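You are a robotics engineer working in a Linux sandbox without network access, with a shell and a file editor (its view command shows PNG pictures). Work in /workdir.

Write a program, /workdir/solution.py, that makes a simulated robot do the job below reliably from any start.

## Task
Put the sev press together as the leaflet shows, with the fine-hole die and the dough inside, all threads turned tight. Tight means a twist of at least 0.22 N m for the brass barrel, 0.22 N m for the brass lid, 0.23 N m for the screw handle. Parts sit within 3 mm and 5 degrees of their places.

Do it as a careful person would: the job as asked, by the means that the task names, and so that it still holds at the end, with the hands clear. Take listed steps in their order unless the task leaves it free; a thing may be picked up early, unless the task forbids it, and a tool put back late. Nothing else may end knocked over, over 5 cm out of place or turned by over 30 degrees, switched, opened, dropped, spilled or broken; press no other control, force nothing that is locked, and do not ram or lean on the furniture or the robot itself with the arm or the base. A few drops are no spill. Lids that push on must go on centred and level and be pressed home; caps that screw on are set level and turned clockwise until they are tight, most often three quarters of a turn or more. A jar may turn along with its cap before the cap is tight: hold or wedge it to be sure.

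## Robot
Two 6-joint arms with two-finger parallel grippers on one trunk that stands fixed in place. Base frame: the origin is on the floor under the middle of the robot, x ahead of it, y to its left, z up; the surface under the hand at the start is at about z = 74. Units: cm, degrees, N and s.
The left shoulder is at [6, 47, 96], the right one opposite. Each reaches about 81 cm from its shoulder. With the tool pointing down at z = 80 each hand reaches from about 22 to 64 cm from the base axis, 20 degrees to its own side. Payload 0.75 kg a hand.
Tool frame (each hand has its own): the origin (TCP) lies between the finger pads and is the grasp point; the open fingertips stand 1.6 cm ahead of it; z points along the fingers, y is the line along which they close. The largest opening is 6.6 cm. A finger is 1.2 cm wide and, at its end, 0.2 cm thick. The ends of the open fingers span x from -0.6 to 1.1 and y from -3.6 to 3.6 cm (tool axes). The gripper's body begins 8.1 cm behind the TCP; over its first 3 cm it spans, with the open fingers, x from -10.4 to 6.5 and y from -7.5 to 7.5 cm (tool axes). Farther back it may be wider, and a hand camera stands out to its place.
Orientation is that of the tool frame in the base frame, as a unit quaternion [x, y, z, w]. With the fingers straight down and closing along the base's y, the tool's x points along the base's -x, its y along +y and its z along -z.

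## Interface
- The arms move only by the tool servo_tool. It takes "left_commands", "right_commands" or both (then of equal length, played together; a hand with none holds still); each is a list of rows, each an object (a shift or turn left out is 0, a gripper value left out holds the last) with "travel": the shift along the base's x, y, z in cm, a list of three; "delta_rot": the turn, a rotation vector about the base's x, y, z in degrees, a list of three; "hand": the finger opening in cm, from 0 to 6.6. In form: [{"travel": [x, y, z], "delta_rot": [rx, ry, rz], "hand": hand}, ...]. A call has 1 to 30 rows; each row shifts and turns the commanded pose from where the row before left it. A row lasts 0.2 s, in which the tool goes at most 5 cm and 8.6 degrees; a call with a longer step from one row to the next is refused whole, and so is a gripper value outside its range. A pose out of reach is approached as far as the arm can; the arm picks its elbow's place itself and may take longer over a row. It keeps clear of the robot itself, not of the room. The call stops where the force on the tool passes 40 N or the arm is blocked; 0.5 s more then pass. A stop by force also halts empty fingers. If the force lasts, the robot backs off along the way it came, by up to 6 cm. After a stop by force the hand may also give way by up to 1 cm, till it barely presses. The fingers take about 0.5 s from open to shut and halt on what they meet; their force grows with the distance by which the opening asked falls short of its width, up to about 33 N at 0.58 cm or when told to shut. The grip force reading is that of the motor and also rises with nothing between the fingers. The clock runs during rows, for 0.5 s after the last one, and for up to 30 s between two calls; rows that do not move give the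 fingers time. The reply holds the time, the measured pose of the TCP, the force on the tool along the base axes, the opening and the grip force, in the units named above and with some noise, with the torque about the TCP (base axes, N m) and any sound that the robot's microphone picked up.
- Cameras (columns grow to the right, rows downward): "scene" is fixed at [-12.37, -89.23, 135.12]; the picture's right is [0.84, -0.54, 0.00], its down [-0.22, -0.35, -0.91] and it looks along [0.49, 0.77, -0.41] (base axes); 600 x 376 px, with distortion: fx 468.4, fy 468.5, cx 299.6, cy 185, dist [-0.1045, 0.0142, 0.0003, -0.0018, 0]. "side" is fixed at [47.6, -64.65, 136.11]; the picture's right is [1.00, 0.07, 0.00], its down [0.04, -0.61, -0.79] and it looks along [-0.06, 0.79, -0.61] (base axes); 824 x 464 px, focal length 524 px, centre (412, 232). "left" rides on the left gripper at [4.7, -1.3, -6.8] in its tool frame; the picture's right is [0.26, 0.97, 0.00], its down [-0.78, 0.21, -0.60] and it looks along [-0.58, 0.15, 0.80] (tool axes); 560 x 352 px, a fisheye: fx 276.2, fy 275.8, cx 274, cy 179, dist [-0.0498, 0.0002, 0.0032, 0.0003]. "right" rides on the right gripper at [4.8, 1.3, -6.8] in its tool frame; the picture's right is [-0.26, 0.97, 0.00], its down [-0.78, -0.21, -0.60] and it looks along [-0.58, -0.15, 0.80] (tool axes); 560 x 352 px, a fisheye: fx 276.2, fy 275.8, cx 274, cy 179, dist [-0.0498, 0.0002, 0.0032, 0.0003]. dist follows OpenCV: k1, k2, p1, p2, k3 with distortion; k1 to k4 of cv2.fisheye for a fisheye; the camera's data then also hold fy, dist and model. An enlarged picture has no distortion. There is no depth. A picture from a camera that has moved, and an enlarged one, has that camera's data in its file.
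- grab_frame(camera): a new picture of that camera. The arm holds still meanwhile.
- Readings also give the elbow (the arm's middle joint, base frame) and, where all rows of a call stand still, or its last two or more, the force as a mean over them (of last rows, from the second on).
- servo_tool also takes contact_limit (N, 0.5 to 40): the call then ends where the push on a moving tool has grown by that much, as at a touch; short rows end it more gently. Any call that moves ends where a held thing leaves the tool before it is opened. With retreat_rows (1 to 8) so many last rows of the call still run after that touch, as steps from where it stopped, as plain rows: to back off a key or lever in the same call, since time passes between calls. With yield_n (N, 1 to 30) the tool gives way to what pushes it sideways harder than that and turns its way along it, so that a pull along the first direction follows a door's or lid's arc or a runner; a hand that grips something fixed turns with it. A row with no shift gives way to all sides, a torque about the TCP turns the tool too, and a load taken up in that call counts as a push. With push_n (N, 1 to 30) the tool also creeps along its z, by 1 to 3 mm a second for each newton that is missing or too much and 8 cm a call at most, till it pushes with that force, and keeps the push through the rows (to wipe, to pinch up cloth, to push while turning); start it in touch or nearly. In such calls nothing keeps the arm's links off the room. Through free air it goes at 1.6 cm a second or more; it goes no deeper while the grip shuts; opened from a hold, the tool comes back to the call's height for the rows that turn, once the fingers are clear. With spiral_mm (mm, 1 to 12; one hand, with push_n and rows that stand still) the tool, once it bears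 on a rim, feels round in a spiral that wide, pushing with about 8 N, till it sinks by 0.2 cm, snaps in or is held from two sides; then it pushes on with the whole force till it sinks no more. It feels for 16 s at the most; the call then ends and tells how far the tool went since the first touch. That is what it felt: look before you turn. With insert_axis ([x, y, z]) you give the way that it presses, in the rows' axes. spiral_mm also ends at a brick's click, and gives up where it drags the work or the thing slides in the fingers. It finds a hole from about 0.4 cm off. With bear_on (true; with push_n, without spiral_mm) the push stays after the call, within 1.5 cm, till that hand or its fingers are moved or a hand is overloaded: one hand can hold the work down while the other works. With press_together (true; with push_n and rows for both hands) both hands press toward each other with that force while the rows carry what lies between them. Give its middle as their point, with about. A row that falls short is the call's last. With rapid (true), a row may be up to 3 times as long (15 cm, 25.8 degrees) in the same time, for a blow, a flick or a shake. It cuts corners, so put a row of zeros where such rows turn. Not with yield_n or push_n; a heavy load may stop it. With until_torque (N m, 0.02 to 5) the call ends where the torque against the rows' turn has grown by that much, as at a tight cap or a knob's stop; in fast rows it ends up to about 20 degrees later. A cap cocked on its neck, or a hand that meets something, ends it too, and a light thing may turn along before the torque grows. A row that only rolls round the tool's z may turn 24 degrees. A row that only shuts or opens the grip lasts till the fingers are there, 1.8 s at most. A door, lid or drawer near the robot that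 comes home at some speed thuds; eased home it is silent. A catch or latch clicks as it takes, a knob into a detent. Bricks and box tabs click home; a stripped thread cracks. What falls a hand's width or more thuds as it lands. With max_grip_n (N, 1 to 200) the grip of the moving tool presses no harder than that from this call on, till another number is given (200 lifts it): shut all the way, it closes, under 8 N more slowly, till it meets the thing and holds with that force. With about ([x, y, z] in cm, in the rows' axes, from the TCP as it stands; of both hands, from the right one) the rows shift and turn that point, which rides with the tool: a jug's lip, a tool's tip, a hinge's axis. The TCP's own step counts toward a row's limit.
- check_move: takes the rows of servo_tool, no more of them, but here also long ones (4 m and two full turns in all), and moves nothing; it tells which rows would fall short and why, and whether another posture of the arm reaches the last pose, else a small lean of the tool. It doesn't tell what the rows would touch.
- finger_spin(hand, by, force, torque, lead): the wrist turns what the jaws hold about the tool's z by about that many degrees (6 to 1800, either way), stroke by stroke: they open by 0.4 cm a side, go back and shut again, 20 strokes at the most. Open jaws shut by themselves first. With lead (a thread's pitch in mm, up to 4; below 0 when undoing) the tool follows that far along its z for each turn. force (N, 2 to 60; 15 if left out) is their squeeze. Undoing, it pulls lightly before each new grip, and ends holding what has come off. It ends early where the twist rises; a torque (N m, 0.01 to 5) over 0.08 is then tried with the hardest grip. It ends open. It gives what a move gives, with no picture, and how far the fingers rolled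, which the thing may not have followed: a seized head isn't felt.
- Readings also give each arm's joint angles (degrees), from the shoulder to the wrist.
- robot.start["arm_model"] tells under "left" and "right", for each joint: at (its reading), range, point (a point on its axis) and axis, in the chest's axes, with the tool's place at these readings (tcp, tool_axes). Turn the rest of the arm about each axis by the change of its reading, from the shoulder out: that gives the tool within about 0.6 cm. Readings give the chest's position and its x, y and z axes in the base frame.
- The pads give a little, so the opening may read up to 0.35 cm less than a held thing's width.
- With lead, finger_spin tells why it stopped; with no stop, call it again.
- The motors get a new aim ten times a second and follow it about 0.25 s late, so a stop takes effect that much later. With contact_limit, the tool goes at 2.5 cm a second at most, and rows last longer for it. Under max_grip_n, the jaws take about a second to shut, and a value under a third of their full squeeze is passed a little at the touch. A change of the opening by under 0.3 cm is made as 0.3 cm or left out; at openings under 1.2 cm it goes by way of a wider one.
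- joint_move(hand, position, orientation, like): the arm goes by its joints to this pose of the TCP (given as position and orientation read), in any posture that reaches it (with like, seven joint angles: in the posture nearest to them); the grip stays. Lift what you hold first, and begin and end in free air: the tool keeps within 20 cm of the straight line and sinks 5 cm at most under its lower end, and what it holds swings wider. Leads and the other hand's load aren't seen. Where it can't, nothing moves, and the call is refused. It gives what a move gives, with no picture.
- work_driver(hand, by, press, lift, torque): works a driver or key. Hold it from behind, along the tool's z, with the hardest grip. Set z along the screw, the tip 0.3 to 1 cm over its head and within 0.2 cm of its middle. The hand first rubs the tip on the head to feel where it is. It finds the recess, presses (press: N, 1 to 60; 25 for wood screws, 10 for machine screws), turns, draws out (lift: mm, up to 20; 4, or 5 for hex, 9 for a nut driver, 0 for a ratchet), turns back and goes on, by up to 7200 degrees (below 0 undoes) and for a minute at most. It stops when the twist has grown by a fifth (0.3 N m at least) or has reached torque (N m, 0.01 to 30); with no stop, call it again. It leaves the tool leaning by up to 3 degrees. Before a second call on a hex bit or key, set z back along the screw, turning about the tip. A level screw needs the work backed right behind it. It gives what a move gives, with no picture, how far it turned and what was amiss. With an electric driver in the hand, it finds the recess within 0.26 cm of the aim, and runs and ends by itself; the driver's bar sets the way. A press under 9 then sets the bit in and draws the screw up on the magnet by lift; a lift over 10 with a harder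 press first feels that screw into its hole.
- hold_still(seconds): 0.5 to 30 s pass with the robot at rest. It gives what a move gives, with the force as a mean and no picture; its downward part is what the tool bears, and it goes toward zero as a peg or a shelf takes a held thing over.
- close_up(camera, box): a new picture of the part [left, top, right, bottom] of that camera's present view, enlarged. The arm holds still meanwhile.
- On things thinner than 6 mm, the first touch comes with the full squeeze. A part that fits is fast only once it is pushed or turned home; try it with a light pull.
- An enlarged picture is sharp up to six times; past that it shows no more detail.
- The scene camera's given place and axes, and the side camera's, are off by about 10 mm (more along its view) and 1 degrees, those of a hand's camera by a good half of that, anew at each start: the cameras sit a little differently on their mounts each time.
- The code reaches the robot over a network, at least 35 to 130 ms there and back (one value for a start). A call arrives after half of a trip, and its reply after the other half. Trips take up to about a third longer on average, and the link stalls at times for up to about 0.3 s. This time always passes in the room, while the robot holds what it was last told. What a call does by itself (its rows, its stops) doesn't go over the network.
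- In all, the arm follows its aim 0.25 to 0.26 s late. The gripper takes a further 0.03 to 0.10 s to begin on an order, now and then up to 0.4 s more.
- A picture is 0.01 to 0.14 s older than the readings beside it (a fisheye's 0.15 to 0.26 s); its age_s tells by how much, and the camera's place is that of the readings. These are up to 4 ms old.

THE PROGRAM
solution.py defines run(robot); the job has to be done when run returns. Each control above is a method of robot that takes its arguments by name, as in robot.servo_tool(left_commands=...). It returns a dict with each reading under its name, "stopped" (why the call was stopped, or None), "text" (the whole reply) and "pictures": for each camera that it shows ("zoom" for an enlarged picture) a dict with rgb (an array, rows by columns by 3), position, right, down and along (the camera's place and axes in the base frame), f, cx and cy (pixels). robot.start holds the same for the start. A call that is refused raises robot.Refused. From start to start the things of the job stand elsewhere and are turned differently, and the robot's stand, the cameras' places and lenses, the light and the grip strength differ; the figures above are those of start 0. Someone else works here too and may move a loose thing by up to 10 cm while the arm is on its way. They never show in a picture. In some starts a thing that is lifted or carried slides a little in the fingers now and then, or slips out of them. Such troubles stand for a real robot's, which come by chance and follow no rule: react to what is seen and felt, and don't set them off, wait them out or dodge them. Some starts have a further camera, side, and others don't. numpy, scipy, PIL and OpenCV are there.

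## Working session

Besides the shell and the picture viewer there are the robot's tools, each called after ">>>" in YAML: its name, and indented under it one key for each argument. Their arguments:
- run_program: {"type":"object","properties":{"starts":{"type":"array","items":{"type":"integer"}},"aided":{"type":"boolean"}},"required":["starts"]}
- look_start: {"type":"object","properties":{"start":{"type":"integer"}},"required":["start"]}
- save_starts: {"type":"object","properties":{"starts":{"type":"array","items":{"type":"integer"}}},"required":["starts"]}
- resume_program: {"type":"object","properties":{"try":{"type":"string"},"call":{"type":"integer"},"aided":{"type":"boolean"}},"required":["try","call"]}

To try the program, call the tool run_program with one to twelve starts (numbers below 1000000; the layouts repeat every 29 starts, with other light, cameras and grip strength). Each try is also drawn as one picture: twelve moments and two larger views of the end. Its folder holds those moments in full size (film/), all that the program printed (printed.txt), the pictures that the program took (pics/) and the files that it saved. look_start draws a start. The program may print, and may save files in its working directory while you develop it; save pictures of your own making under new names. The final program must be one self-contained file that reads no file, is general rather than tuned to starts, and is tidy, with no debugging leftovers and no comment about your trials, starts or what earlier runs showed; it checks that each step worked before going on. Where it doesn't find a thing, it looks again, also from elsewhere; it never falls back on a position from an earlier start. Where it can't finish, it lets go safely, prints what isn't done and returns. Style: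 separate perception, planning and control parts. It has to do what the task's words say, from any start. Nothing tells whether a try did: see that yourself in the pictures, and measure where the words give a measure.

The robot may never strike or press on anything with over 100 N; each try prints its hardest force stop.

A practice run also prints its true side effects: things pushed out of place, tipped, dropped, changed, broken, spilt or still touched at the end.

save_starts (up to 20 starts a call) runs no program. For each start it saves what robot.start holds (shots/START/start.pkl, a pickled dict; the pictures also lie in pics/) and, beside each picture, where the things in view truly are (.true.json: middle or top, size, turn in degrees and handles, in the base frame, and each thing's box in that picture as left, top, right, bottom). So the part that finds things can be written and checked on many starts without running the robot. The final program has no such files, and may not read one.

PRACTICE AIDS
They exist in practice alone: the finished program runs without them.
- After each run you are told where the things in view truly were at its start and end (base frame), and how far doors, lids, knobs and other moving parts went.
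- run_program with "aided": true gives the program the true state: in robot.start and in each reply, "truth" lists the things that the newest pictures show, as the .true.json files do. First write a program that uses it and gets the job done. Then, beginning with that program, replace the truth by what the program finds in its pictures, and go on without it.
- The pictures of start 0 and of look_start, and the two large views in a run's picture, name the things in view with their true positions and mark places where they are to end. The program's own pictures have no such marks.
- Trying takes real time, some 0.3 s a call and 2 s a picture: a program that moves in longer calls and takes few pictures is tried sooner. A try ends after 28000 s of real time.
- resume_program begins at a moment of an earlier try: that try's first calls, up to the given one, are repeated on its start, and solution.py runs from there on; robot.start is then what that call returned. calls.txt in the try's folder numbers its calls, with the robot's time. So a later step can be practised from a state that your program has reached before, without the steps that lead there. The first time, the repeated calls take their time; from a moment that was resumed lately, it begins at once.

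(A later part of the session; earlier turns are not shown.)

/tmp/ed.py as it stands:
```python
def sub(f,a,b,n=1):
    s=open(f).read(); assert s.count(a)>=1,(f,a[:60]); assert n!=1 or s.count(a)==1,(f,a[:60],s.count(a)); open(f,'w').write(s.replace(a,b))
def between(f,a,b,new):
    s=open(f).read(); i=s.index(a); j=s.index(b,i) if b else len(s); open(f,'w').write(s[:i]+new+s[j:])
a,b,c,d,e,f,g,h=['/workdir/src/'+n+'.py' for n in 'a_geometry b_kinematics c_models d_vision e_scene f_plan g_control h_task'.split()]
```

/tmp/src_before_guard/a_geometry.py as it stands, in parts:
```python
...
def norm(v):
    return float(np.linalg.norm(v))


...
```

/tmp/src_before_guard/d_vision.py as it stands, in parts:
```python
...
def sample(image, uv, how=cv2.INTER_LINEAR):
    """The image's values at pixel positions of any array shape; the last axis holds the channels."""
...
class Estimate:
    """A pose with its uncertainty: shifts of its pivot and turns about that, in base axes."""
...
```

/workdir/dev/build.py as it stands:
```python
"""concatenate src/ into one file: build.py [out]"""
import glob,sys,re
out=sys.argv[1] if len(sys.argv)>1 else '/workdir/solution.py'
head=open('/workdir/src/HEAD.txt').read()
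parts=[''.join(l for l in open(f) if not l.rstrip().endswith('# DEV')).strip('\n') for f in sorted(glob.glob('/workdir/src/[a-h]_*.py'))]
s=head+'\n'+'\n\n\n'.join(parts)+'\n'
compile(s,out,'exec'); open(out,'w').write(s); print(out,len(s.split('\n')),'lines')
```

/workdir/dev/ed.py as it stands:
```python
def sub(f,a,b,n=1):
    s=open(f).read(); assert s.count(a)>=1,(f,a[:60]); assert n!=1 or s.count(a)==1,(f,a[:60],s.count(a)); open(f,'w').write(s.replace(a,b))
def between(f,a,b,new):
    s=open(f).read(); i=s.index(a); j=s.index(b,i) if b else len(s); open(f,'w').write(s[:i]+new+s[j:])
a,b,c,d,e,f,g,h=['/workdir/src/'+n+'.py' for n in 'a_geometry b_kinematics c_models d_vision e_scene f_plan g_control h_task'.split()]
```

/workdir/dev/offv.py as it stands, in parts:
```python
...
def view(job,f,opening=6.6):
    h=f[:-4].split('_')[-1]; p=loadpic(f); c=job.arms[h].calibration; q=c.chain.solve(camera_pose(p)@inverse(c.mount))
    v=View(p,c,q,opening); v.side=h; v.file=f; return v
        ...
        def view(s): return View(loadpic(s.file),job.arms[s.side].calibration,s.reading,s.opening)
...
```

```bash
cd /workdir && free -m && nproc && ls runs/046_start117/views* runs/042_start79/views* && cat dev/sv.py | head -40 && sed -n 1,200p src/e_scene.py
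```

```text
               total        used        free      shared  buff/cache   available
Mem:            3984         300        3760          13          95        3684
Swap:              0           0           0
2
runs/042_start79/views0046.pkl
runs/046_start117/views0046.pkl
"""load survey data"""
from common import *
from d_vision import *
from basic import rpose
import glob
def load(s):
    f=sorted(glob.glob(f'/workdir/runs/*_start{s}/survey.pkl'))[-1]
    d,T,st=pickle.load(open(f,'rb')); cal={}
    for h in('left','right'):
        ch=Chain(st,h); cal[h]=Calibration(ch,inverse(rpose(st,h))@camera_pose(st['pictures'][h]))
    V=[]
    for h,q,p in d:
        c=cal[h]; q=c.chain.solve(camera_pose(p)@inverse(c.mount)); v=View(p,c,q); v.side=h; V.append(v)
    return V,cal,T
SH={'press stand':STAND,'catch dish':DISH,'brass yoke':YOKE,'fine-hole die':DIE,'star die':DIE,'brass piston':PISTON,'brass lid':LID,'die board':DIE_BOARD,'barrel board':BARREL_BOARD,'dough roll':DOUGH,'brass barrel':BARREL,'screw handle':HANDLE}
def tpose(t): return upright(np.array(t['centre'][:2]+[t['foot_top_z'][0]]),t['yaw'])
from d_vision import *  # DEV

# ======================================================================================
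# Perception, part 2: finding the things, and keeping track of where they are.
# ======================================================================================

CELL = 0.5
FLAT = ('stand', 'die board', 'barrel board')
VIEW_SPREAD = [0.06] * 3 + [0.12] * 3
WELL_SEEN = 0.4    # the agreement from which a loose thing counts as seen
CLEAR = 12         # the clarity from which a view can tell where the press stands


def square(centre, half):
    """A grid of points on the table."""
    steps = [np.arange(-round(h / CELL), round(h / CELL) + 1) * CELL for h in np.broadcast_to(half, 2)]
    return np.stack(np.meshgrid(*steps, indexing='ij'), -1) + np.asarray(centre)[:2]


class Evidence:
    """How many of the views show each stuff at the points of some levels over the ground."""

    def __init__(self, views, ground, floor, levels):
        self.ground, self.floor, self.levels = ground, floor, levels
        points = np.stack([np.dstack([ground, floor + level]) for level in levels]).astype(np.float32)
        votes = np.zeros((len(STUFFS) + 1,) + points.shape[:-1], np.float32)
        for view in views:
            rays = points - view.eye.pose[:3, 3]
            distance = np.linalg.norm(rays, axis=-1)
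            weight = (30 / np.maximum(distance, 25)) ** 2 * (rays[..., 2] < -0.4 * distance)
            stuff = sample(view.stuffs, view.project(points), cv2.INTER_NEAREST)[..., 0]
            for index in range(1, len(votes)):
                votes[index] += weight * (stuff == index)
        self.seen = votes.sum(0)
        self.share = dict(zip(STUFFS, votes[1:] / (self.seen + 0.1)))

    def match(self, kind, rest):
        """How well the thing, resting so, explains the stuffs if it stands at each point of the ground."""
        reach = np.linalg.norm(carry(rest, kind.shape.corners)[:, :2], axis=1).max()
        ground = square((0, 0), reach + 1)
        tops = np.nan_to_num(kind.shape.heights(rest, ground), nan=-9)
        bottom = np.fmin.reduce(kind.shape.heights(rest, ground, -1))
        stuff = np.array([solid.stuff for solid in kind.shape.solids])[tops.argmax(0)]
        bodies = [ndimage.binary_fill_holes((tops.max(0) > level - 0.35) & (bottom < level + 0.35)) for level in self.levels]
        rings = [ndimage.binary_dilation(body, iterations=3) & ~body for body in bodies]
        stuff = stuff[tuple(ndimage.distance_transform_edt(tops.max(0) < -8, return_distances=False, return_indices=True))]
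        score = np.zeros(self.floor.shape, np.float32)
        for level, (body, ring) in enumerate(zip(bodies, rings)):
            for name in set(stuff[body]):
                kernel = (stuff == name) * (body / np.sum(bodies) - 0.8 * ring / np.sum(rings))
                score += cv2.filter2D(self.share[name][level], -1, kernel.astype(np.float32), borderType=cv2.BORDER_CONSTANT)
        return score

    def candidates(self, kind, count, yaws=None):
        """The likeliest resting poses of a thing, with their scores."""
        found = []
        for rest, period in kind.rests:
            turns = yaws if yaws is not None else np.arange(0, max(period, 1), 12)
            scores = np.array([self.match(kind, upright((0, 0, 0), yaw) @ rest) for yaw in turns])
            best = scores.max(0)
            peaks = np.argwhere((best == ndimage.maximum_filter(best, 9)) & (best > 0.15))
            for i, j in sorted(peaks, key=lambda peak: -best[tuple(peak)])[:count]:
                place = upright((*self.ground[i, j], self.floor[i, j]), turns[scores[:, i, j].argmax()])
                found.append((float(best[i, j]), place, rest, period))
        return sorted(found, key=lambda one: -one[0])[:count]


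def room_behind(stand):
    """The shape and pose of the room behind the stand that the arms keep out of while the leaflet's place isn't known."""
    return Shape(Block((0, -30, 0), (3, 30, 33))), pose((stand[0] + 14, stand[1], TABLE), turn(33 * Y))


def table_hue(views, centre):
    """The hue of the table round a point, where it is the least red of the common stuffs."""
    ground = square(centre, (16, 40))[::2, ::2].reshape(-1, 2)
    pixels = [np.clip(view.project(np.c_[ground, np.full(len(ground), TABLE)]), -9, 9999) for view in views]
    hues = np.vstack([sample(view.hue, uv[sample(view.lit, uv)[:, 0] > 0]) for view, uv in zip(views, pixels)])
    hue = np.median(hues[hues[:, 0] <= np.percentile(hues[:, 0], 25)], 0)
    return np.median(hues[np.linalg.norm(hues - hue, axis=1) < 0.06], 0)


def best_views(views, point, count):
    """The views that show the point most closely."""
    near = point + np.array([(0, 0, 0), (2, 0, 0), (-2, 0, 0), (0, 2, 0), (0, -2, 0)])
    worth = [view.shows(view.project(near)).mean() / norm(view.eye.pose[:3, 3] - point) for view in views]
    return [views[i] for i in np.argsort(worth)[::-1][:count] if worth[i] > 1 / 90]


def right_stuff(views, shape, place, in_front):
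    """The share of the thing's top that shows in its own stuff."""
    corners = carry(place, shape.corners)
    ground = square(corners.mean(0), np.ptp(corners, axis=0)[:2] / 2).reshape(-1, 2)
    tops = np.nan_to_num(shape.heights(place, ground), nan=0)
    on = tops.max(0) > 0
    points = np.c_[ground, tops.max(0)][on]
    wanted = np.array([STUFFS.index(solid.stuff) + 1 for solid in shape.solids])[tops.argmax(0)[on]]
    right = seen = 0
    for view in views:
        stuff = sample(view.stuffs, view.project(points), cv2.INTER_NEAREST)[:, 0]
        for other, estimate in in_front:
            back = inverse(estimate.pose)
            stuff[other.hides(carry(back, view.eye.pose[:3, 3]), carry(back, points), 1.0)] = 0
        right, seen = right + (stuff == wanted).sum(), seen + (stuff > 0).sum()
    return right / max(seen, 0.2 * len(points))


def perforation(views, place):
    """How speckled the outer part of a die's floor is against its middle: high for fine holes, low for a star."""
    steps = np.arange(-2.0, 2.01, 0.04)
    grid = np.stack(np.meshgrid(steps, steps), -1)
    radius = np.linalg.norm(grid, axis=-1)
    floor = carry(place, np.dstack([grid, np.full(radius.shape, 0.2)]))
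    outer = inner = 1e-9
    for view in views:
        eye, uv = carry(inverse(place), view.eye.pose[:3, 3]), view.project(floor)
        clear = view.shows(uv) & (np.linalg.norm(grid + (eye[:2] - grid) * 1.2 / (eye[2] - 0.2), axis=-1) < 2.1)
        light = np.log(sample(view.rgb, uv).astype(np.float32) + 10)
        blobs = [cv2.GaussianBlur(light, (0, 0), fine) - cv2.GaussianBlur(light, (0, 0), 2.5 * fine) for fine in (2, 6)]
        ring, middle = clear & (radius > 1.1) & (radius < 1.75), clear & (radius < 0.9)
        if ring.sum() > 800 and middle.sum() > 1000:
            outer += np.median(np.linalg.norm(blobs[0], axis=-1)[ring])
            inner += np.linalg.norm(blobs[1], axis=-1)[middle].mean()
    return outer / inner


def held_shape(name, in_hand, opening):
    """The shape of a part between the pads, which flatten the dough."""
    kind, across = KINDS[name], in_hand[1, :3]
    if name != 'dough':
        return kind.shape
    squash = np.eye(3) - np.clip(1 - (opening + 0.1) / 4.2, 0, 0.4) * np.outer(across, across)
    return Shape(Moved(DOUGH.solids[0], pose(kind.middle, squash) @ pose(-kind.middle)))


class Scene:
    """Where the things are. Parts that sit in the press are kept as poses in the stand's frame."""

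    def __init__(self):
        self.things = {}
        self.seated = {}
        self.scores = {}  # DEV

    def place(self, name):
        return self.things['stand'].pose @ self.seated[name] if name in self.seated else self.things[name].pose

    def shapes(self, but=()):
        """The shape and pose of all that is in the way."""
        shapes = [(KINDS[name].shape, self.place(name)) for name in (*self.things, *self.seated) if name not in but]
        if 'stand' in self.things and 'leaflet' not in (*self.things, *but):
            shapes.append(room_behind(self.place('stand')[:3, 3]))
        return shapes

    def press(self, but=()):
        """The stand and what sits in it, as one shape."""
        parts = [Moved(solid, place) for name, place in self.seated.items() if name not in but for solid in KINDS[name].shape.solids]
        return Shape(*STAND.solids, *parts)

    def near(self, point, but=(), reach=16.0):
        """The things that may hide what is at this point."""
        return [(shape, Estimate(place)) for shape, place in self.shapes((*but, 'leaflet'))
                if norm((place[:3, 3] - point)[:2]) < reach + np.abs(shape.corners[:, :2]).max() - 6]

    def floor(self, ground):
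        """The height of the table, or of the flat thing on it."""
        floor = np.full(ground.shape[:-1], TABLE)
        for name in FLAT:
            if name in self.things:
                floor[np.isfinite(KINDS[name].shape.heights(self.place(name), ground)[0])] = TABLE + 1
        return floor

    def on_table(self, points):
        """Whether these points lie safely on the table, which reaches at least some way past the boards."""
        corners = np.vstack([carry(self.place(name), KINDS[name].shape.corners) for name in FLAT if name in self.things])
        return bool(((points > corners.min(0)[:2] - 5) & (points < corners.max(0)[:2] + 5)).all())

    def refine(self, name, place, views, spread, reach=8.0):
        """Fit a guess at a thing to the views. Gives its estimate and how well that agrees with them."""
        kind = KINDS[name]
        estimate = Estimate(place, spread, kind.middle)
        in_front = self.near(estimate.centre, [name])
        sights = [Sight(view, kind.shape, estimate, in_front) for view in views]
        if not sights:
            return estimate, 0.0
        fit(sights, reach)
        skin = carry(estimate.pose, kind.shape.skin)
        sunk = max(np.percentile(self.floor(skin[:, :2]) - skin[:, 2], 95) - 0.2, 0) * (name not in FLAT)
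        return estimate, agreement(sights) * min(1.0, right_stuff(views, kind.shape, estimate.pose, in_front) / 0.6) - 0.15 * sunk

    def calibrate(self, views, around):
        """Learn the arms' errors from views of the stand, then find the boards and refine on all three."""
        seen = []
        for view in views:
            ground = square(around, 20)
            found = Evidence([view], ground, np.full(ground.shape[:2], TABLE), (0.9,)).candidates(KINDS['stand'], 1)
            if found and found[0][0] > 0.35:
                place, eye = found[0][1], view.eye.pose
                view.eye = Estimate(eye, [1.5] * 3 + [3.5] * 3, carry(inverse(eye), place[:3, 3]))
                sight = Sight(view, STAND, Estimate(place))
                fit([sight], 16)
                if agreement([sight]) > 0.5:
```

```bash
cd /workdir && sed -n 200,300p src/e_scene.py; cat src/d_vision.py
```

```text
                if agreement([sight]) > 0.5:
                    seen.append((view, place))
        calibrations = {view.calibration for view in views}
        if any(sum(view.calibration is calibration for view, _ in seen) < 3 for calibration in calibrations):
            return False
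        stand = self.things['stand'] = Estimate(seen[0][1], [5, 5, 0.02, 0.02, 0.02, 10])
        for view, place in seen:
            half_turn = upright((0, 0, 0), 180 * (place[:3, 0] @ stand.pose[:3, 0] < 0))
            view.eye = Estimate(stand.pose @ half_turn @ inverse(place) @ view.eye.pose, VIEW_SPREAD)
        fit([Sight(view, STAND, stand) for view, _ in seen], 3, calibrate=True)
        for view in views:
            view.eye = Estimate(view.calibration.camera(view.reading), VIEW_SPREAD)
            del view.stuffs
        for calibration in calibrations:
            calibration.table_hue = table_hue([view for view in views if view.calibration is calibration], stand.centre)
        self.find_furniture(views)
        in_front = [(KINDS[name].shape, self.things[name]) for name in FLAT if name in self.things]
        fit([Sight(view, shape, estimate, in_front) for view in views for shape, estimate in in_front], 8, calibrate=True)
        for view in views:
            view.eye = Estimate(view.eye.pose)
        return True

    def find_furniture(self, views):
        stand = self.place('stand')[:3, 3]
        for name, offset, levels in (('die board', (0, 25, 0), (0.9,)), ('barrel board', (0, -25, 0), (0.9,)),
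                                     ('leaflet', (20, 0, 0), (1, 3, 6, 9))):
            ground = square(stand + offset, (32, 36))
            evidence = Evidence(views, ground, np.full(ground.shape[:2], TABLE), levels)
            best = 0.3
            for _, place, rest, _ in evidence.candidates(KINDS[name], 5, np.arange(-110, -69, 4)):
                if norm((place[:3, 3] - stand - offset)[:2]) < 16:
                    estimate, score = self.refine(name, place @ rest, views, [3, 3, 0.02, 0.02, 0.02, 5], 16)
                    if score > best:
                        best, self.things[name] = score, estimate

    def find(self, names, views, centre, half):
        """Search the views for these loose things. Those that are found are noted; gives their names."""
        for name in names:
            self.things.pop(name, None)
        ground = square(centre, half)
        evidence = Evidence(views, ground, self.floor(ground), (0.4, 1.2, 2.2, 3.4, 5.0))
        guesses = []
        for name in names:
            for support, place, rest, period in evidence.candidates(KINDS[name], 6):
                near = best_views(views, place[:3, 3] + 1.5 * Z, 6)
                for flip in (0, 180) if name == 'barrel' and period else (0,):
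                    guess = place @ upright((0, 0, 0), flip) @ rest
                    estimate, score = self.refine(name, guess, near, [0.7, 0.7, 0.5, 8, 8, 8], 10)
                    if score > 0.15:
                        guesses.append((score + support / 2, name, estimate, near))
        dies = []
        for wide, (_, name, estimate, near) in itertools.product((1, 2.5), sorted(guesses, key=lambda guess: -guess[0])):
            if name in self.things or self._overlaps(name, estimate.pose, dies):
                continue
            estimate, score = self.polish(name, estimate.pose, near, wide)
            if score < WELL_SEEN or self._overlaps(name, estimate.pose, dies):
                continue
            if KINDS[name] is KINDS['die']:
                dies.append(estimate.pose)
                name = 'die' if perforation(near, estimate.pose) > 0.24 else 'star die'
                if name in self.things or name in self.seated:
                    continue
            self.things[name] = self.settled(name, estimate, score, near)
            self.scores[name] = score  # DEV
        return [name for name in names if name in self.things]

    def _overlaps(self, name, place, others):
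        middle = carry(place, KINDS[name].middle)
        known = [carry(self.place(n), KINDS[n].middle) for n in self.things if n not in (*FLAT, 'leaflet')]
        return any(norm((middle - point)[:2]) < 3.0 for point in known + [other[:3, 3] for other in others])

    def polish(self, name, place, views, wide):
        """Refine again and again from guesses round the best fit so far, since shiny brass has many false fits."""
        chance, spread = np.random.default_rng(0), np.array([1, 1, 0.7, 12, 12, 15])
        best, top = self.refine(name, place, views, spread)
        for attempt in range(42):
            if attempt == 18 and top < 0.25:
                break
            share = [(0.6 * wide,) * 2 + (0.6,) * 4, (0.3,) * 3 + (1,) * 3, (0.3,) * 6][attempt % 3]
            nudge = chance.normal(size=6) * spread * np.array(share)
            guess = shifted(turned(best.pose, nudge[3:], best.centre), nudge[:3])
            if name == 'barrel' and attempt % 6 == 2:
                guess = turned(guess, 180 * guess[:3, 0], best.centre + nudge[:3])
            estimate, score = self.refine(name, guess, views, spread)
            if score > top:
                best, top = estimate, score
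        return best, top

    def settled(self, name, estimate, score, views):
        """A thing that is about in one of its rests on level ground is quite so, and touches that ground,
        unless the views speak clearly against it."""
        kind, place = KINDS[name], estimate.pose
        ups = np.array([place[:3, :3] @ turn(spin * Z) @ rest[2, :3]
                        for rest, _ in kind.rests for spin in range(0, 360, 2 if kind.is_round else 180)])
        level = turned(place, swing(ups[ups[:, 2].argmax()], Z), carry(place, kind.middle))
        skin = carry(level, kind.shape.skin)
        floor = self.floor(skin[skin[:, 2] < skin[:, 2].min() + 0.2, :2])
        drop = skin[:, 2].min() - round(floor.mean())
        moved = np.abs(skin[:, 2] - drop - carry(place, kind.shape.skin)[:, 2]).max()
        if moved > (0.4 if np.ptp(floor) else 1.0):
            return estimate
from c_models import *  # DEV

# ======================================================================================
# Perception, part 1: pictures, and fitting the things' edges to them.
# ======================================================================================

EDGE_SLACK = 2.5

# Each stuff's hues, as a line in (log red/green, log green/blue) from the table's hue, and their scatter.
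HUES = {'table': ((-0.03, 0.0), (0.0, 0.02), 0.035), 'grey': ((0.07, -0.04), (0.17, 0.03), 0.035),
        'wood': ((0.22, 0.21), (0.35, 0.39), 0.04), 'dough': ((0.1, 0.33), (0.26, 0.54), 0.04),
        'brass': ((0.27, 0.7), (0.55, 2.2), 0.075), 'red': ((0.45, 0.02), (1.1, 0.1), 0.06),
        'brown': ((0.5, 0.27), (0.75, 0.45), 0.055), 'blue': ((-0.08, -0.25), (-0.6, -0.8), 0.05)}
STUFFS = list(HUES)


def camera_pose(picture):
    axes = np.array([picture['right'], picture['down'], picture['along']]).T
    return pose(picture['position'], Rotation.from_matrix(axes).as_matrix())


def sample(image, uv, how=cv2.INTER_LINEAR):
    """The image's values at pixel positions of any array shape; the last axis holds the channels."""
    flat = uv.reshape(-1, 2).astype(np.float32)
    count = len(flat)
    if not count:
        return np.zeros(uv.shape[:-1] + (image.shape[2] if image.ndim == 3 else 1,), np.float32)
    flat = np.vstack([flat, np.zeros((-count % 1024, 2), np.float32)]).reshape(-1, 1024, 2)
    values = cv2.remap(image, flat, None, how)
    return values.reshape(flat.shape[0] * 1024, -1)[:count].reshape(*uv.shape[:-1], -1)


class Estimate:
    """A pose with its uncertainty: shifts of its pivot and turns about that, in base axes."""

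    def __init__(self, guess, spread=None, pivot=(0, 0, 0), axes=None):
        self.pose, self.guess, self.pivot = guess.copy(), guess.copy(), np.array(pivot, float)
        self.weight = self.covariance = None
        if spread is not None:
            spread = np.asarray(spread, float)
            self.covariance = np.diag(spread ** 2) if spread.ndim == 1 else spread
            if axes is not None:
                frame = np.kron(np.eye(2), axes)
                self.covariance = frame @ self.covariance @ frame.T
            self.weight = np.linalg.inv(self.covariance)

    @property
    def centre(self):
        return carry(self.pose, self.pivot)

    @property
    def offset(self):
        return np.r_[self.centre - carry(self.guess, self.pivot), turn_vector(self.pose[:3, :3] @ self.guess[:3, :3].T)]

    def step(self, change):
        self.pose = shifted(turned(self.pose, change[3:], self.centre), change[:3])


class Calibration:
    """What an arm's readings miss: an offset of each joint, and of the hand camera on its mount.
    Also the hue in which that camera sees the table."""

    def __init__(self, chain, mount):
        self.chain, self.mount = chain, mount
        self.offset = np.zeros(12)
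        self.weight = np.diag(1 / np.array([1.2, 0.6, 0.7, 2.5, 2.5, 2.5, 0.5, 0.5, 0.9, 0.4, 0.4, 0.3]) ** 2)
        self.table_hue = np.array([-0.08, 0.06])

    def step(self, change):
        self.offset = self.offset + change

    def camera(self, reading):
        return self.chain.forward(reading + self.offset[:6]) @ self.mount @ pose(self.offset[6:9], turn(self.offset[9:]))

    def gradient(self, reading):
        """The camera's shift and turn per unit of each offset."""
        camera = self.camera(reading)
        return np.c_[self.chain.jacobian(reading + self.offset[:6], camera[:3, 3]), np.kron(np.eye(2), camera[:3, :3])]


class View:
    """A hand camera's picture with its fisheye lens. eye is the estimate of where the camera truly was."""

    def __init__(self, picture, calibration, reading, opening=6.6):
        self.rgb = np.asarray(picture['rgb'])
        self.height, self.width = self.rgb.shape[:2]
        self.calibration, self.reading, self.opening = calibration, reading, opening
        self.eye = Estimate(calibration.camera(reading))
        self.focal = np.array([picture['f'], picture['fy']], float)
        self.middle = np.array([picture['cx'], picture['cy']], float)
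        self.dist = np.asarray(picture['dist'], float)
        self.usable, self.lit = self._masks(opening)
        self._slopes = {}

    def _masks(self, opening):
        """Where the picture is clear of the hand's own fingers and of the lens's rim; and where it is not dark."""
        fingers = np.zeros(self.rgb.shape[:2], np.uint8)
        sections = [(z, *finger_section(z)) for z in np.linspace(1.6, -6.4, 11)]
        for side, pair in itertools.product((-1, 1), zip(sections, sections[1:])):
            corners = [(x, side * (opening / 2 + y), z) for z, left, right, thick in pair for x in (left, right) for y in (0.2, thick)]
            outline = self.pixels(carry(inverse(self.eye.pose) @ self.tool, corners))
            cv2.fillConvexPoly(fingers, cv2.convexHull(outline.astype(np.int32)), 1)
        smooth = cv2.GaussianBlur(self.rgb, (0, 0), 1.5).astype(int)
        dark = (smooth.max(2) < 85 + 80 * fingers) & (smooth.max(2) - smooth.min(2) < 18 + 6 * fingers)
        dark = cv2.morphologyEx(dark.astype(np.uint8), cv2.MORPH_OPEN, np.ones((7, 7), np.uint8))
        rows, columns = np.indices(fingers.shape)
        rim = np.hypot(columns - self.middle[0], rows - self.middle[1]) > 0.95 * self.focal[0]
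        blind = dark * (cv2.dilate(fingers, np.ones((31, 31), np.uint8)) | rim)
        return [np.pad(1 - cv2.dilate(mask, np.ones((9, 9), np.uint8))[2:-2, 2:-2], 2) for mask in (blind, dark)]

    def hue(self):
        light = np.log(cv2.GaussianBlur(self.rgb, (0, 0), 0.8).astype(np.float32) + 6)
        return light[..., :2] - light[..., 1:]

    def stuffs(self):
        """For each pixel, 1 + the index of the stuff that it shows; 0 where it is dark or a finger is in the way."""
        misses = []
        for start, end, scatter in HUES.values():
            along, off = np.subtract(end, start, dtype=np.float32), self.hue - (self.calibration.table_hue + start).astype(np.float32)
            share = np.clip(off @ along / (along @ along), 0, 1)
            misses.append(np.linalg.norm(off - share[..., None] * along, axis=-1) / scatter)
        return (np.argmin(misses, 0) + 1).astype(np.uint8) * self.lit

    @property
    def tool(self):
        return self.calibration.chain.forward(self.reading + self.calibration.offset[:6])

    def pixels(self, points):
        """Where points of the camera's frame show."""
        x, y, z = points[..., 0], points[..., 1], points[..., 2]
        r = np.hypot(x, y) + 1e-9
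        a = np.minimum(np.arctan2(r, z), 1.5)
        k, s = self.dist, a * a
        scale = a * (1 + s * (k[0] + s * (k[1] + s * (k[2] + s * k[3])))) / r
        return np.stack([x * scale, y * scale], -1) * self.focal + self.middle

    def project(self, points):
        """Where points of the base frame show."""
        return self.pixels(carry(inverse(self.eye.pose), points))

    def shows(self, uv):
        return sample(self.usable, np.clip(uv, -9, 9999))[..., 0] > 0

    def slope(self, uv, normals, blur):
        """The change of colour per pixel across the normals."""
        if blur not in self._slopes:
            smooth = cv2.GaussianBlur(np.sqrt(self.rgb.astype(np.float32)), (0, 0), blur)
            self._slopes[blur] = [cv2.Sobel(smooth, cv2.CV_32F, *order, scale=blur / 8) for order in ((1, 0), (0, 1))]
        du, dv = self._slopes[blur]
        return np.linalg.norm(sample(du, uv) * normals[..., :1] + sample(dv, uv) * normals[..., 1:], axis=-1)


class Sight:
    """One thing in one view; in_front lists the (shape, estimate) pairs that may hide it."""

    def __init__(self, view, shape, estimate, in_front=()):
        self.view, self.shape, self.estimate, self.in_front = view, shape, estimate, in_front
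        self.points = np.zeros((0, 3))
        self.agreement = 0.0

    def trace(self, spacing=4.0):
        """Choose points on the edges that should show, about so many pixels apart."""
        view, place = self.view, self.estimate.pose
        eye = view.eye.pose[:3, 3]
        step = float(np.clip(spacing * norm(self.estimate.centre - eye) / view.focal[0], 0.1, 1.0))
        points, tangents = self.shape.edges(carry(inverse(place), eye), step)
        world = carry(place, points)
        uv = view.project(world)
        keep = view.shows(uv)
        for shape, other in self.in_front:
            if other is not self.estimate and keep.any():
                back = inverse(other.pose)
                keep[keep] = ~shape.hides(carry(back, eye), carry(back, world[keep]))
        self.points, self.uv = points[keep], uv[keep]
        along = unit(view.project(carry(place, self.points + 0.01 * tangents[keep])) - self.uv)
        self.normals = np.c_[-along[:, 1], along[:, 0]]

    def search(self, reach):
        """Find the picture's strongest edges within reach of each point, across its own edge."""
        self.trace()
        blur = 0.8 if reach < 10 else 1.5
        offsets = np.arange(-reach, reach + 0.1, 0.5 if reach < 10 else 1.0)
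        uv = self.uv[:, None] + offsets[:, None] * self.normals[:, None]
        slope = self.view.slope(uv, self.normals[:, None], blur)
        before, here, after = slope[:, :-2], slope[:, 1:-1], slope[:, 2:]
        peaks = np.where((here > before) & (here >= after) & self.view.shows(uv[:, 1:-1]), here, 0)
        where = offsets[1:-1] + 0.5 * (offsets[1] - offsets[0]) * (after - before) / np.maximum(2 * here - before - after, 1e-6)
        best = np.argsort(-peaks, axis=1)[:, :5]
        strength = np.take_along_axis(peaks, best, 1) ** 2
        self.strength = strength / (strength + 0.25 ** 2)
        self.found = np.where(strength > 0, np.take_along_axis(where, best, 1), 0)

    def pull(self, blur):
        """For each point: its miss in pixels, its weight, and the miss's gradient in the base frame."""
        view = self.view
        world = carry(self.estimate.pose, self.points)
        local = carry(inverse(view.eye.pose), world)
        uv = view.pixels(local)
        gradient = np.stack([((view.pixels(local + 0.01 * e) - uv) * self.normals).sum(1) for e in np.eye(3)], 1) * 100
        misses = self.found - ((uv - self.uv) * self.normals).sum(1, keepdims=True)
        chance = self.strength * np.exp(-0.5 * (misses / blur) ** 2)
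        total = chance.sum(1)
        self.agreement = float(chance.max(1).mean()) if len(total) else 0.0
        miss = (chance * misses).sum(1) / np.maximum(total, 1e-9)
        return world, miss, total / (total + 0.15), gradient @ view.eye.pose[:3, :3].T


def fit(sights, reach=8.0, calibrate=False):
    """Move the uncertain estimates of things and cameras till the things' edges lie on the pictures' edges.
    With calibrate, each camera is tied to its arm's calibration, which is fitted as well."""
    views = list(dict.fromkeys(sight.view for sight in sights))
    free = [sight.estimate for sight in sights] + [view.eye for view in views]
    free += [view.calibration for view in views if calibrate]
    spans, size = {}, 0
    for estimate in free:
        if estimate.weight is not None and estimate not in spans:
            spans[estimate] = np.arange(size, size + len(estimate.weight))
            size += len(estimate.weight)
    ties = {view.eye: view for view in views if calibrate}
    for stage in [reach / 2 ** i for i in range(4) if reach / 2 ** i > 4] + [4.0, 3.0]:
        for sight in sights:
            sight.search(stage)
        for blur in np.geomspace(stage / 2, max(stage / 5, 0.8), 5):
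            matrix, vector = np.zeros((size, size)), np.zeros(size)
            for estimate, span in spans.items():
                rows = np.eye(len(span))
                if estimate in ties:
                    calibration, reading = ties[estimate].calibration, ties[estimate].reading
                    estimate.guess = calibration.camera(reading)
                    rows, span = np.c_[rows, -calibration.gradient(reading)], np.r_[span, spans[calibration]]
                matrix[np.ix_(span, span)] += rows.T @ estimate.weight @ rows
                vector[span] -= rows.T @ estimate.weight @ estimate.offset
            for sight in sights:
                world, miss, weight, gradient = sight.pull(blur)
                moved = [(e, sign) for e, sign in ((sight.estimate, 1), (sight.view.eye, -1)) if e in spans]
                if moved:
                    rows = np.hstack([sign * np.c_[gradient, np.radians(np.cross(world - e.centre, gradient))]
                                      for e, sign in moved])
                    span = np.concatenate([spans[e] for e, _ in moved])
                    weight = weight / (EDGE_SLACK * blur) ** 2
                    matrix[np.ix_(span, span)] += rows.T @ (rows * weight[:, None])
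                    vector[span] += rows.T @ (miss * weight)
            change = np.linalg.solve(matrix, vector)
            for estimate, span in spans.items():
                estimate.step(change[span])


def agreement(sights):
    """The share of the sights' edge points that lie on an edge of their picture."""
    counts = np.array([len(sight.points) for sight in sights])
    return float(counts @ [sight.agreement for sight in sights] / max(counts.sum(), 30))


def fit_near(views, shape, prior, reaches, in_front=(), scatter=1.0, enough=1.0):
    """Fit from a prior estimate and from guesses round it, since shiny brass has many false fits: once for each
    of the reaches, or till the agreement is enough. Gives the best estimate and its agreement, less a little for
    straying from the prior."""
    chance, best, top = np.random.default_rng(0), None, -np.inf
    for count, reach in enumerate(reaches):
        estimate = Estimate(prior.guess, prior.covariance, prior.pivot)
        estimate.step(scatter * min(count, 1) * chance.multivariate_normal(np.zeros(6), prior.covariance))
        sights = [Sight(view, shape, estimate, in_front) for view in views]
        fit(sights, reach)
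        score = agreement(sights) - 0.004 * estimate.offset @ estimate.weight @ estimate.offset
        if score > top:
            best, top = estimate, score
        if top > enough:
            break
    return best, top
```

```bash
cd /workdir/dev && python - <<'E'
from ed import *
sub(d,'''            self._slopes[blur] = [cv2.Sobel(smooth, cv2.CV_32F, *order, scale=blur / 8) for order in ((1, 0), (0, 1))]
        du, dv = self._slopes[blur]
        return np.linalg.norm(sample(du, uv) * normals[..., :1] + sample(dv, uv) * normals[..., 1:], axis=-1)
''','''            self._slopes[blur] = [cv2.Sobel(smooth, cv2.CV_32F, *order, scale=SLOPE_STEPS * blur / 8).round().astype(np.int16)
                                  for order in ((1, 0), (0, 1))]
        du, dv = self._slopes[blur]
        return np.linalg.norm(sample(du, uv) * normals[..., :1] + sample(dv, uv) * normals[..., 1:], axis=-1) / SLOPE_STEPS
''')
sub(d,"EDGE_SLACK = 2.5\n","EDGE_SLACK = 2.5\nSLOPE_STEPS = 4000   # pictures of slopes are kept as whole numbers, so many to the unit, to save memory\n")
sub(e,'''            view.eye = Estimate(view.eye.pose)
        return True
''','''            view.eye = Estimate(view.eye.pose)
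            view.drop_slopes()
        return True
''')
sub(d,'''

class Sight:''','''
    def drop_slopes(self):
        self._slopes.clear()


class Sight:''')
E
cd .. && timeout 500 python dev/memsv.py runs/046_start117/views0046.pkl
```

```text
start rss 12 hwm 12 anon 4 MB
imports rss 81 hwm 81 anon 37 MB
20 views rss 115 hwm 115 anon 68 MB
True ['stand', 'die board', 'barrel board', 'leaflet'] rss 205 hwm 249 anon 155 MB 7 7
['dish', 'yoke', 'die', 'barrel', 'dough', 'piston', 'lid', 'handle', 'star die'] rss 259 hwm 259 anon 208 MB 24 24
hemmed rss 265 hwm 317 anon 214 MB 1
dish rss 278 hwm 317 anon 227 MB 0.2
yoke rss 269 hwm 317 anon 218 MB 0.1
die rss 272 hwm 321 anon 221 MB 0.1
barrel rss 266 hwm 322 anon 215 MB 1.1
dough rss 253 hwm 329 anon 203 MB 0.3
piston rss 269 hwm 329 anon 218 MB 0.1
lid rss 269 hwm 329 anon 218 MB 0.1
handle rss 266 hwm 329 anon 215 MB 0.2
stand [51.05 -5.87 74.05]
die board [46.9  18.01 73.98]
barrel board [ 47.81 -32.05  73.97]
leaflet [68.17 -6.62 74.38]
dough [ 47.47 -46.22  73.98]
piston [ 47.34 -27.02  75.12]
star die [35.28 13.54 74.95]
lid [ 46.64 -36.58  75.01]
handle [ 31.6  -12.38  75.16]
barrel [ 53.09 -26.05  78.17]
die [47.62 11.15 74.98]
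yoke [57.92 18.53 75.06]
dish [46.27 21.51 74.92]
```

```bash
cd /workdir/dev && python - <<'E'
from ed import *
sub(e,"            view.drop_slopes()\n","")
sub(d,'''
    def drop_slopes(self):
        self._slopes.clear()
''',"")
E
cd .. && timeout 500 python dev/memsv.py runs/042_start79/views0046.pkl | head -7; python dev/build.py && awk 'length>135' solution.py | wc -l && diff dev/solution_053.py solution.py; cp solution.py dev/solution_054.py
```

```text
start rss 12 hwm 12 anon 4 MB
imports rss 81 hwm 81 anon 37 MB
20 views rss 107 hwm 116 anon 61 MB
True ['stand', 'die board', 'barrel board', 'leaflet'] rss 249 hwm 249 anon 200 MB 7 7
['dish', 'yoke', 'die', 'barrel', 'dough', 'piston', 'lid', 'handle', 'star die'] rss 241 hwm 259 anon 190 MB 21 21
hemmed rss 260 hwm 304 anon 210 MB 1
dish rss 269 hwm 311 anon 218 MB 0.1
/workdir/solution.py 2258 lines
0
414a415
> SLOPE_STEPS = 4000   # pictures of slopes are kept as whole numbers, so many to the unit, to save memory
557c558,559
<             self._slopes[blur] = [cv2.Sobel(smooth, cv2.CV_32F, *order, scale=blur / 8) for order in ((1, 0), (0, 1))]
---
>             self._slopes[blur] = [cv2.Sobel(smooth, cv2.CV_32F, *order, scale=SLOPE_STEPS * blur / 8).round().astype(np.int16)
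>                                   for order in ((1, 0), (0, 1))]
559c561
<         return np.linalg.norm(sample(du, uv) * normals[..., :1] + sample(dv, uv) * normals[..., 1:], axis=-1)
---
>         return np.linalg.norm(sample(du, uv) * normals[..., :1] + sample(dv, uv) * normals[..., 1:], axis=-1) / SLOPE_STEPS
```

>>> run_program:
  starts: [172,173,174,175,176,177]

```text
start 172: the program ran to its end; ended at 1532 s after 848 calls; force stops 0; side effects: none; picture: runs/054_start172/film.png
truly, at the start (base frame, cm): press stand middle [44.0, -2.2, 77.2], turned -91.0 degrees; catch dish middle [42.1, 27.1, 76.3], turned -93.0 degrees; brass yoke middle [59.4, 31.1, 75.9], turned -73.0 degrees; fine-hole die middle [30.9, 4.7, 74.7], turned -16.0 degrees; dough roll middle [50.2, -20.7, 77.8], turned 69.0 degrees; brass piston middle [42.0, -22.1, 76.7], turned -91.0 degrees; brass barrel middle [57.5, -38.2, 77.0], turned -69.0 degrees; brass lid middle [41.0, -31.6, 77.0], turned -91.0 degrees; screw handle middle [31.7, -13.6, 75.2], turned 110.0 degrees; barrel board middle [42.3, -27.1, 76.1], turned -91.0 degrees; star die middle [30.4, 20.3, 75.7], turned -93.0 degrees; die board middle [42.4, 23.6, 74.5], turned -93.0 degrees; leaflet middle [70.6, -2.6, 87.3], turned -91.0 degrees
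truly, at the end (base frame, cm): press stand middle [43.9, -2.2, 77.2], turned -91.0 degrees; catch dish middle [44.0, -2.2, 76.5], turned 132.0 degrees; brass yoke middle [43.9, -2.2, 79.6], turned -92.0 degrees; fine-hole die middle [43.9, -2.2, 81.0], turned -38.0 degrees; dough roll middle [43.9, -2.0, 83.3], turned 83.0 degrees; brass piston middle [44.0, -2.2, 87.8], turned 143.0 degrees; brass barrel middle [43.9, -2.2, 83.9], turned -113.0 degrees; brass lid middle [43.9, -2.2, 89.2], turned 149.0 degrees; screw handle middle [43.9, -2.2, 93.6], turned -175.0 degrees; napkin middle [40.6, -62.9, 75.5], its own corners [[43.2, -60.4, 74.0], [47.6, -66.4, 75.9], [42.0, -76.0, 74.1], [29.5, -53.9, 74.1]], 38% lying open; barrel board middle [42.3, -27.2, 76.1], turned -91.0 degrees; star die middle [30.4, 20.3, 75.7], turned -93.0 degrees; die board middle [42.4, 23.6, 74.5], turned -93.0 degrees
Trying again: the dough is not where it was.
The press is put together.

start 173: the program ran to its end; ended at 1255 s after 693 calls; force stops 0; side effects: none; picture: runs/054_start173/film.png
truly, at the start (base frame, cm): press stand middle [40.0, -2.6, 77.2], turned -102.0 degrees; catch dish middle [41.1, 26.1, 76.3], turned -82.0 degrees; brass yoke middle [53.0, 24.3, 76.2], turned -82.0 degrees; fine-hole die middle [37.6, 15.5, 75.7], turned -171.0 degrees; dough roll middle [53.4, -25.5, 77.8], turned -177.0 degrees; brass piston middle [42.0, -22.4, 76.7], turned -94.0 degrees; brass barrel middle [36.6, -40.6, 77.5], turned -139.0 degrees; brass lid middle [40.6, -31.8, 77.0], turned -94.0 degrees; screw handle middle [25.1, -27.3, 75.1], turned 103.0 degrees; star die middle [31.0, 17.0, 75.7], turned -82.0 degrees; barrel board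 middle [42.1, -27.4, 76.1], turned -94.0 degrees; die board middle [42.1, 22.7, 74.5], turned -82.0 degrees; napkin middle [40.6, -62.9, 75.5], its own corners [[43.2, -60.4, 74.0], [47.6, -66.4, 75.9], [42.0, -76.0, 74.1], [29.5, -53.9, 74.1]], 38% lying open; leaflet middle [73.5, -2.1, 87.3], turned -81.0 degrees
truly, at the end (base frame, cm): press stand middle [40.0, -2.6, 77.2], turned -102.0 degrees; catch dish middle [39.9, -2.5, 76.5], turned 3.0 degrees; brass yoke middle [39.9, -2.6, 79.6], turned -102.0 degrees; fine-hole die middle [39.9, -2.6, 81.0], turned 33.0 degrees; dough roll middle [39.7, -2.5, 83.3], turned 140.0 degrees; brass piston middle [39.9, -2.6, 87.8], turned -84.0 degrees; brass barrel middle [39.9, -2.6, 83.9], turned -146.0 degrees; brass lid middle [39.9, -2.6, 89.2], turned 128.0 degrees; screw handle middle [39.9, -2.6, 93.6], turned 68.0 degrees; napkin middle [40.6, -62.9, 75.5], its own corners [[43.2, -60.4, 74.0], [47.6, -66.4, 75.9], [42.0, -76.0, 74.1], [29.5, -53.9, 74.1]], 38% lying open; barrel board middle [42.1, -27.4, 76.1], turned -94.0 degrees; die board middle [42.1, 22.7, 74.5], turned -82.0 degrees; star die middle [31.0, 17.0, 75.7], turned -82.0 degrees
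The press is put together.

start 174: the program ran to its end; ended at 1216 s after 646 calls; force stops 0; side effects: none; picture: runs/054_start174/film.png
truly, at the start (base frame, cm): press stand middle [46.2, 11.8, 77.2], turned -67.0 degrees; catch dish middle [40.6, 40.1, 76.3], turned -89.0 degrees; brass yoke middle [52.2, 36.8, 76.2], turned -89.0 degrees; fine-hole die middle [25.7, 24.5, 75.4], turned 64.0 degrees; dough roll middle [54.5, -6.0, 77.8], turned -77.0 degrees; brass piston middle [42.0, -7.0, 76.7], turned -90.0 degrees; brass barrel middle [53.1, -23.4, 77.5], turned 10.0 degrees; brass lid middle [41.3, -16.5, 77.0], turned -90.0 degrees; screw handle middle [58.7, -13.8, 74.9], turned -16.0 degrees; barrel board middle [42.5, -12.0, 76.1], turned -90.0 degrees; star die middle [29.5, 32.4, 75.7], turned -89.0 degrees; die board middle [41.2, 36.6, 74.5], turned -89.0 degrees; leaflet middle [75.2, 14.8, 87.3], turned -91.0 degrees; napkin middle [40.6, -47.9, 75.5], its own corners [[43.2, -45.4, 74.0], [47.6, -51.4, 75.9], [42.0, -61.0, 74.1], [29.5, -38.9, 74.1]], 38% lying open
truly, at the end (base frame, cm): press stand middle [46.2, 11.8, 77.2], turned -67.0 degrees; catch dish middle [46.1, 11.9, 76.5], turned 44.0 degrees; brass yoke middle [46.2, 11.9, 79.6], turned 112.0 degrees; fine-hole die middle [46.1, 11.9, 81.0], turned 148.0 degrees; dough roll middle [46.2, 12.0, 83.3], turned -81.0 degrees; brass piston middle [46.1, 11.8, 87.8], turned -17.0 degrees; brass barrel middle [46.2, 11.9, 83.9], turned -104.0 degrees; brass lid middle [46.2, 11.9, 89.2], turned -140.0 degrees; screw handle middle [46.2, 11.9, 93.6], turned 103.0 degrees; napkin middle [40.6, -47.9, 75.5], its own corners [[43.2, -45.4, 74.0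], [47.6, -51.4, 75.9], [42.0, -61.0, 74.1], [29.5, -38.9, 74.1]], 38% lying open; star die middle [29.5, 32.4, 75.7], turned -89.0 degrees; die board middle [41.2, 36.6, 74.5], turned -89.0 degrees
Trying again: the dough could not be brought over its place.
The press is put together.

start 175: the program ran to its end; ended at 1709 s after 982 calls; force stops 0; side effects: none; picture: runs/054_start175/film.png
truly, at the start (base frame, cm): press stand middle [50.7, -5.9, 77.2], turned -95.0 degrees; catch dish middle [45.9, 21.4, 76.3], turned -87.0 degrees; brass yoke middle [57.6, 18.4, 76.2], turned -87.0 degrees; fine-hole die middle [47.3, 11.0, 75.7], turned 177.0 degrees; dough roll middle [47.1, -46.1, 76.8], turned 21.0 degrees; brass piston middle [47.0, -27.0, 76.7], turned -90.0 degrees; brass barrel middle [56.3, -23.8, 78.0], turned 31.0 degrees; brass lid middle [46.3, -36.5, 77.0], turned -90.0 degrees; screw handle middle [33.9, -15.3, 75.2], turned 41.0 degrees; barrel board middle [47.5, -32.0, 76.1], turned -90.0 degrees; star die middle [35.0, 13.4, 75.7], turned -87.0 degrees; die board middle [46.6, 17.9, 74.5], turned -87.0 degrees
truly, at the end (base frame, cm): press stand middle [50.7, -5.9, 77.2], turned -95.0 degrees; catch dish middle [50.8, -5.8, 76.5], turned -32.0 degrees; brass yoke middle [50.7, -5.9, 79.6], turned -95.0 degrees; fine-hole die middle [50.8, -5.9, 81.0], turned -130.0 degrees; dough roll middle [50.7, -6.0, 83.3], turned -87.0 degrees; brass piston middle [50.7, -5.8, 87.8], turned -71.0 degrees; brass barrel middle [50.7, -5.9, 83.9], turned 161.0 degrees; brass lid middle [50.7, -5.9, 89.2], turned 152.0 degrees; screw handle middle [50.7, -5.9, 93.6], turned 169.0 degrees; barrel board middle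 [47.5, -32.0, 76.1], turned -90.0 degrees; napkin middle [45.6, -67.9, 75.5], its own corners [[48.2, -65.4, 74.0], [52.6, -71.4, 75.9], [47.0, -81.0, 74.1], [34.5, -58.9, 74.1]], 38% lying open; star die middle [35.0, 13.4, 75.7], turned -87.0 degrees; die board middle [46.6, 17.9, 74.5], turned -87.0 degrees
truly, parts that move: brown carton left bottom flap turns from 90 (shut) to 0 (open) degrees: 0 at the start, 0 to 0 on the way, 0 at the end; brown carton front bottom flap turns from 90 (shut) to 0 (open) degrees: 0 at the start, 0 to 0 on the way, 0 at the end; brown carton back bottom flap turns from 90 (shut) to 0 (open) degrees: 0 at the start, 0 to 0 on the way, 0 at the end; brown carton right bottom flap turns from 90 (shut) to 0 (open) degrees: -0 at the start, -0 to -0 on the way, -0 at the end
The press is put together.

start 176: the program ran to its end; ended at 1332 s after 739 calls; force stops 0; side effects: none; picture: runs/054_start176/film.png
truly, at the start (base frame, cm): press stand middle [40.3, -1.3, 77.2], turned -84.0 degrees; catch dish middle [38.0, 27.5, 76.3], turned -90.0 degrees; brass yoke middle [40.2, 15.2, 76.2], turned -175.0 degrees; fine-hole die middle [29.3, 39.6, 74.7], turned -139.0 degrees; dough roll middle [49.8, -24.3, 77.8], turned -5.0 degrees; brass piston middle [37.0, -22.0, 76.7], turned -90.0 degrees; brass barrel middle [48.4, -35.0, 78.0], turned -2.0 degrees; brass lid middle [36.3, -31.5, 77.0], turned -90.0 degrees; screw handle middle [42.4, -14.3, 76.0], turned -173.0 degrees; star die middle [26.7, 20.0, 75.7], turned -90.0 degrees; die board middle [38.5, 24.0, 74.5], turned -90.0 degrees; barrel board middle [37.5, -27.0, 76.1], turned -90.0 degrees; leaflet middle [66.0, -3.1, 87.3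], turned -86.0 degrees
truly, at the end (base frame, cm): press stand middle [40.3, -1.3, 77.2], turned -85.0 degrees; catch dish middle [40.4, -1.3, 76.5], turned 82.0 degrees; brass yoke middle [40.3, -1.2, 79.6], turned -85.0 degrees; fine-hole die middle [40.4, -1.3, 81.0], turned 52.0 degrees; dough roll middle [40.2, -1.2, 83.3], turned 27.0 degrees; brass piston middle [40.4, -1.2, 87.8], turned 65.0 degrees; brass barrel middle [40.3, -1.2, 83.9], turned -77.0 degrees; brass lid middle [40.3, -1.2, 89.2], turned 142.0 degrees; screw handle middle [40.3, -1.2, 93.6], turned -175.0 degrees; napkin middle [35.6, -62.9, 75.5], its own corners [[38.2, -60.4, 74.0], [42.6, -66.4, 75.9], [37.0, -76.0, 74.1], [24.5, -53.9, 74.1]], 38% lying open; barrel board middle [37.5, -27.0, 76.1], turned -90.0 degrees; die board middle [38.5, 24.0, 74.5], turned -90.0 degrees; star die middle [26.7, 20.0, 75.7], turned -90.0 degrees
The press is put together.

start 177: the program ran to its end; ended at 1449 s after 817 calls; force stops 0; side effects: none; picture: runs/054_start177/film.png
truly, at the start (base frame, cm): press stand middle [48.5, 8.0, 77.2], turned -90.0 degrees; catch dish middle [47.2, 36.9, 76.3], turned -93.0 degrees; brass yoke middle [65.0, 40.1, 76.0], turned -154.0 degrees; fine-hole die middle [42.3, 23.1, 75.7], turned 66.0 degrees; dough roll middle [34.6, -23.6, 77.8], turned -24.0 degrees; brass piston middle [47.0, -12.0, 76.7], turned -90.0 degrees; brass barrel middle [31.7, -2.4, 77.0], turned 172.0 degrees; brass lid middle [46.3, -21.5, 77.0], turned -90.0 degrees; screw handle middle [36.2, 7.7, 75.2], turned -18.0 degrees; star die middle [35.5, 30.0, 75.7], turned -93.0 degrees; die board middle [47.5, 33.4, 74.5], turned -93.0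 degrees; barrel board middle [47.5, -17.0, 76.1], turned -90.0 degrees
truly, at the end (base frame, cm): press stand middle [48.4, 8.1, 77.2], turned -90.0 degrees; catch dish middle [48.3, 8.1, 76.5], turned -12.0 degrees; brass yoke middle [48.4, 8.1, 79.6], turned -90.0 degrees; fine-hole die middle [48.4, 8.1, 81.0], turned -96.0 degrees; dough roll middle [48.5, 8.2, 83.3], turned -150.0 degrees; brass piston middle [48.4, 8.1, 87.8], turned -1.0 degrees; brass barrel middle [48.4, 8.1, 83.9], turned -22.0 degrees; brass lid middle [48.4, 8.1, 89.2], turned 175.0 degrees; screw handle middle [48.4, 8.1, 93.6], turned 159.0 degrees; napkin middle [45.7, -52.9, 75.5], its own corners [[48.2, -50.4, 74.0], [52.6, -56.4, 75.9], [47.0, -66.0, 74.1], [34.5, -43.9, 74.1]], 38% lying open; star die middle [35.5, 30.0, 75.7], turned -93.0 degrees; die board middle [47.5, 33.4, 74.5], turned -93.0 degrees
The press is put together.
```

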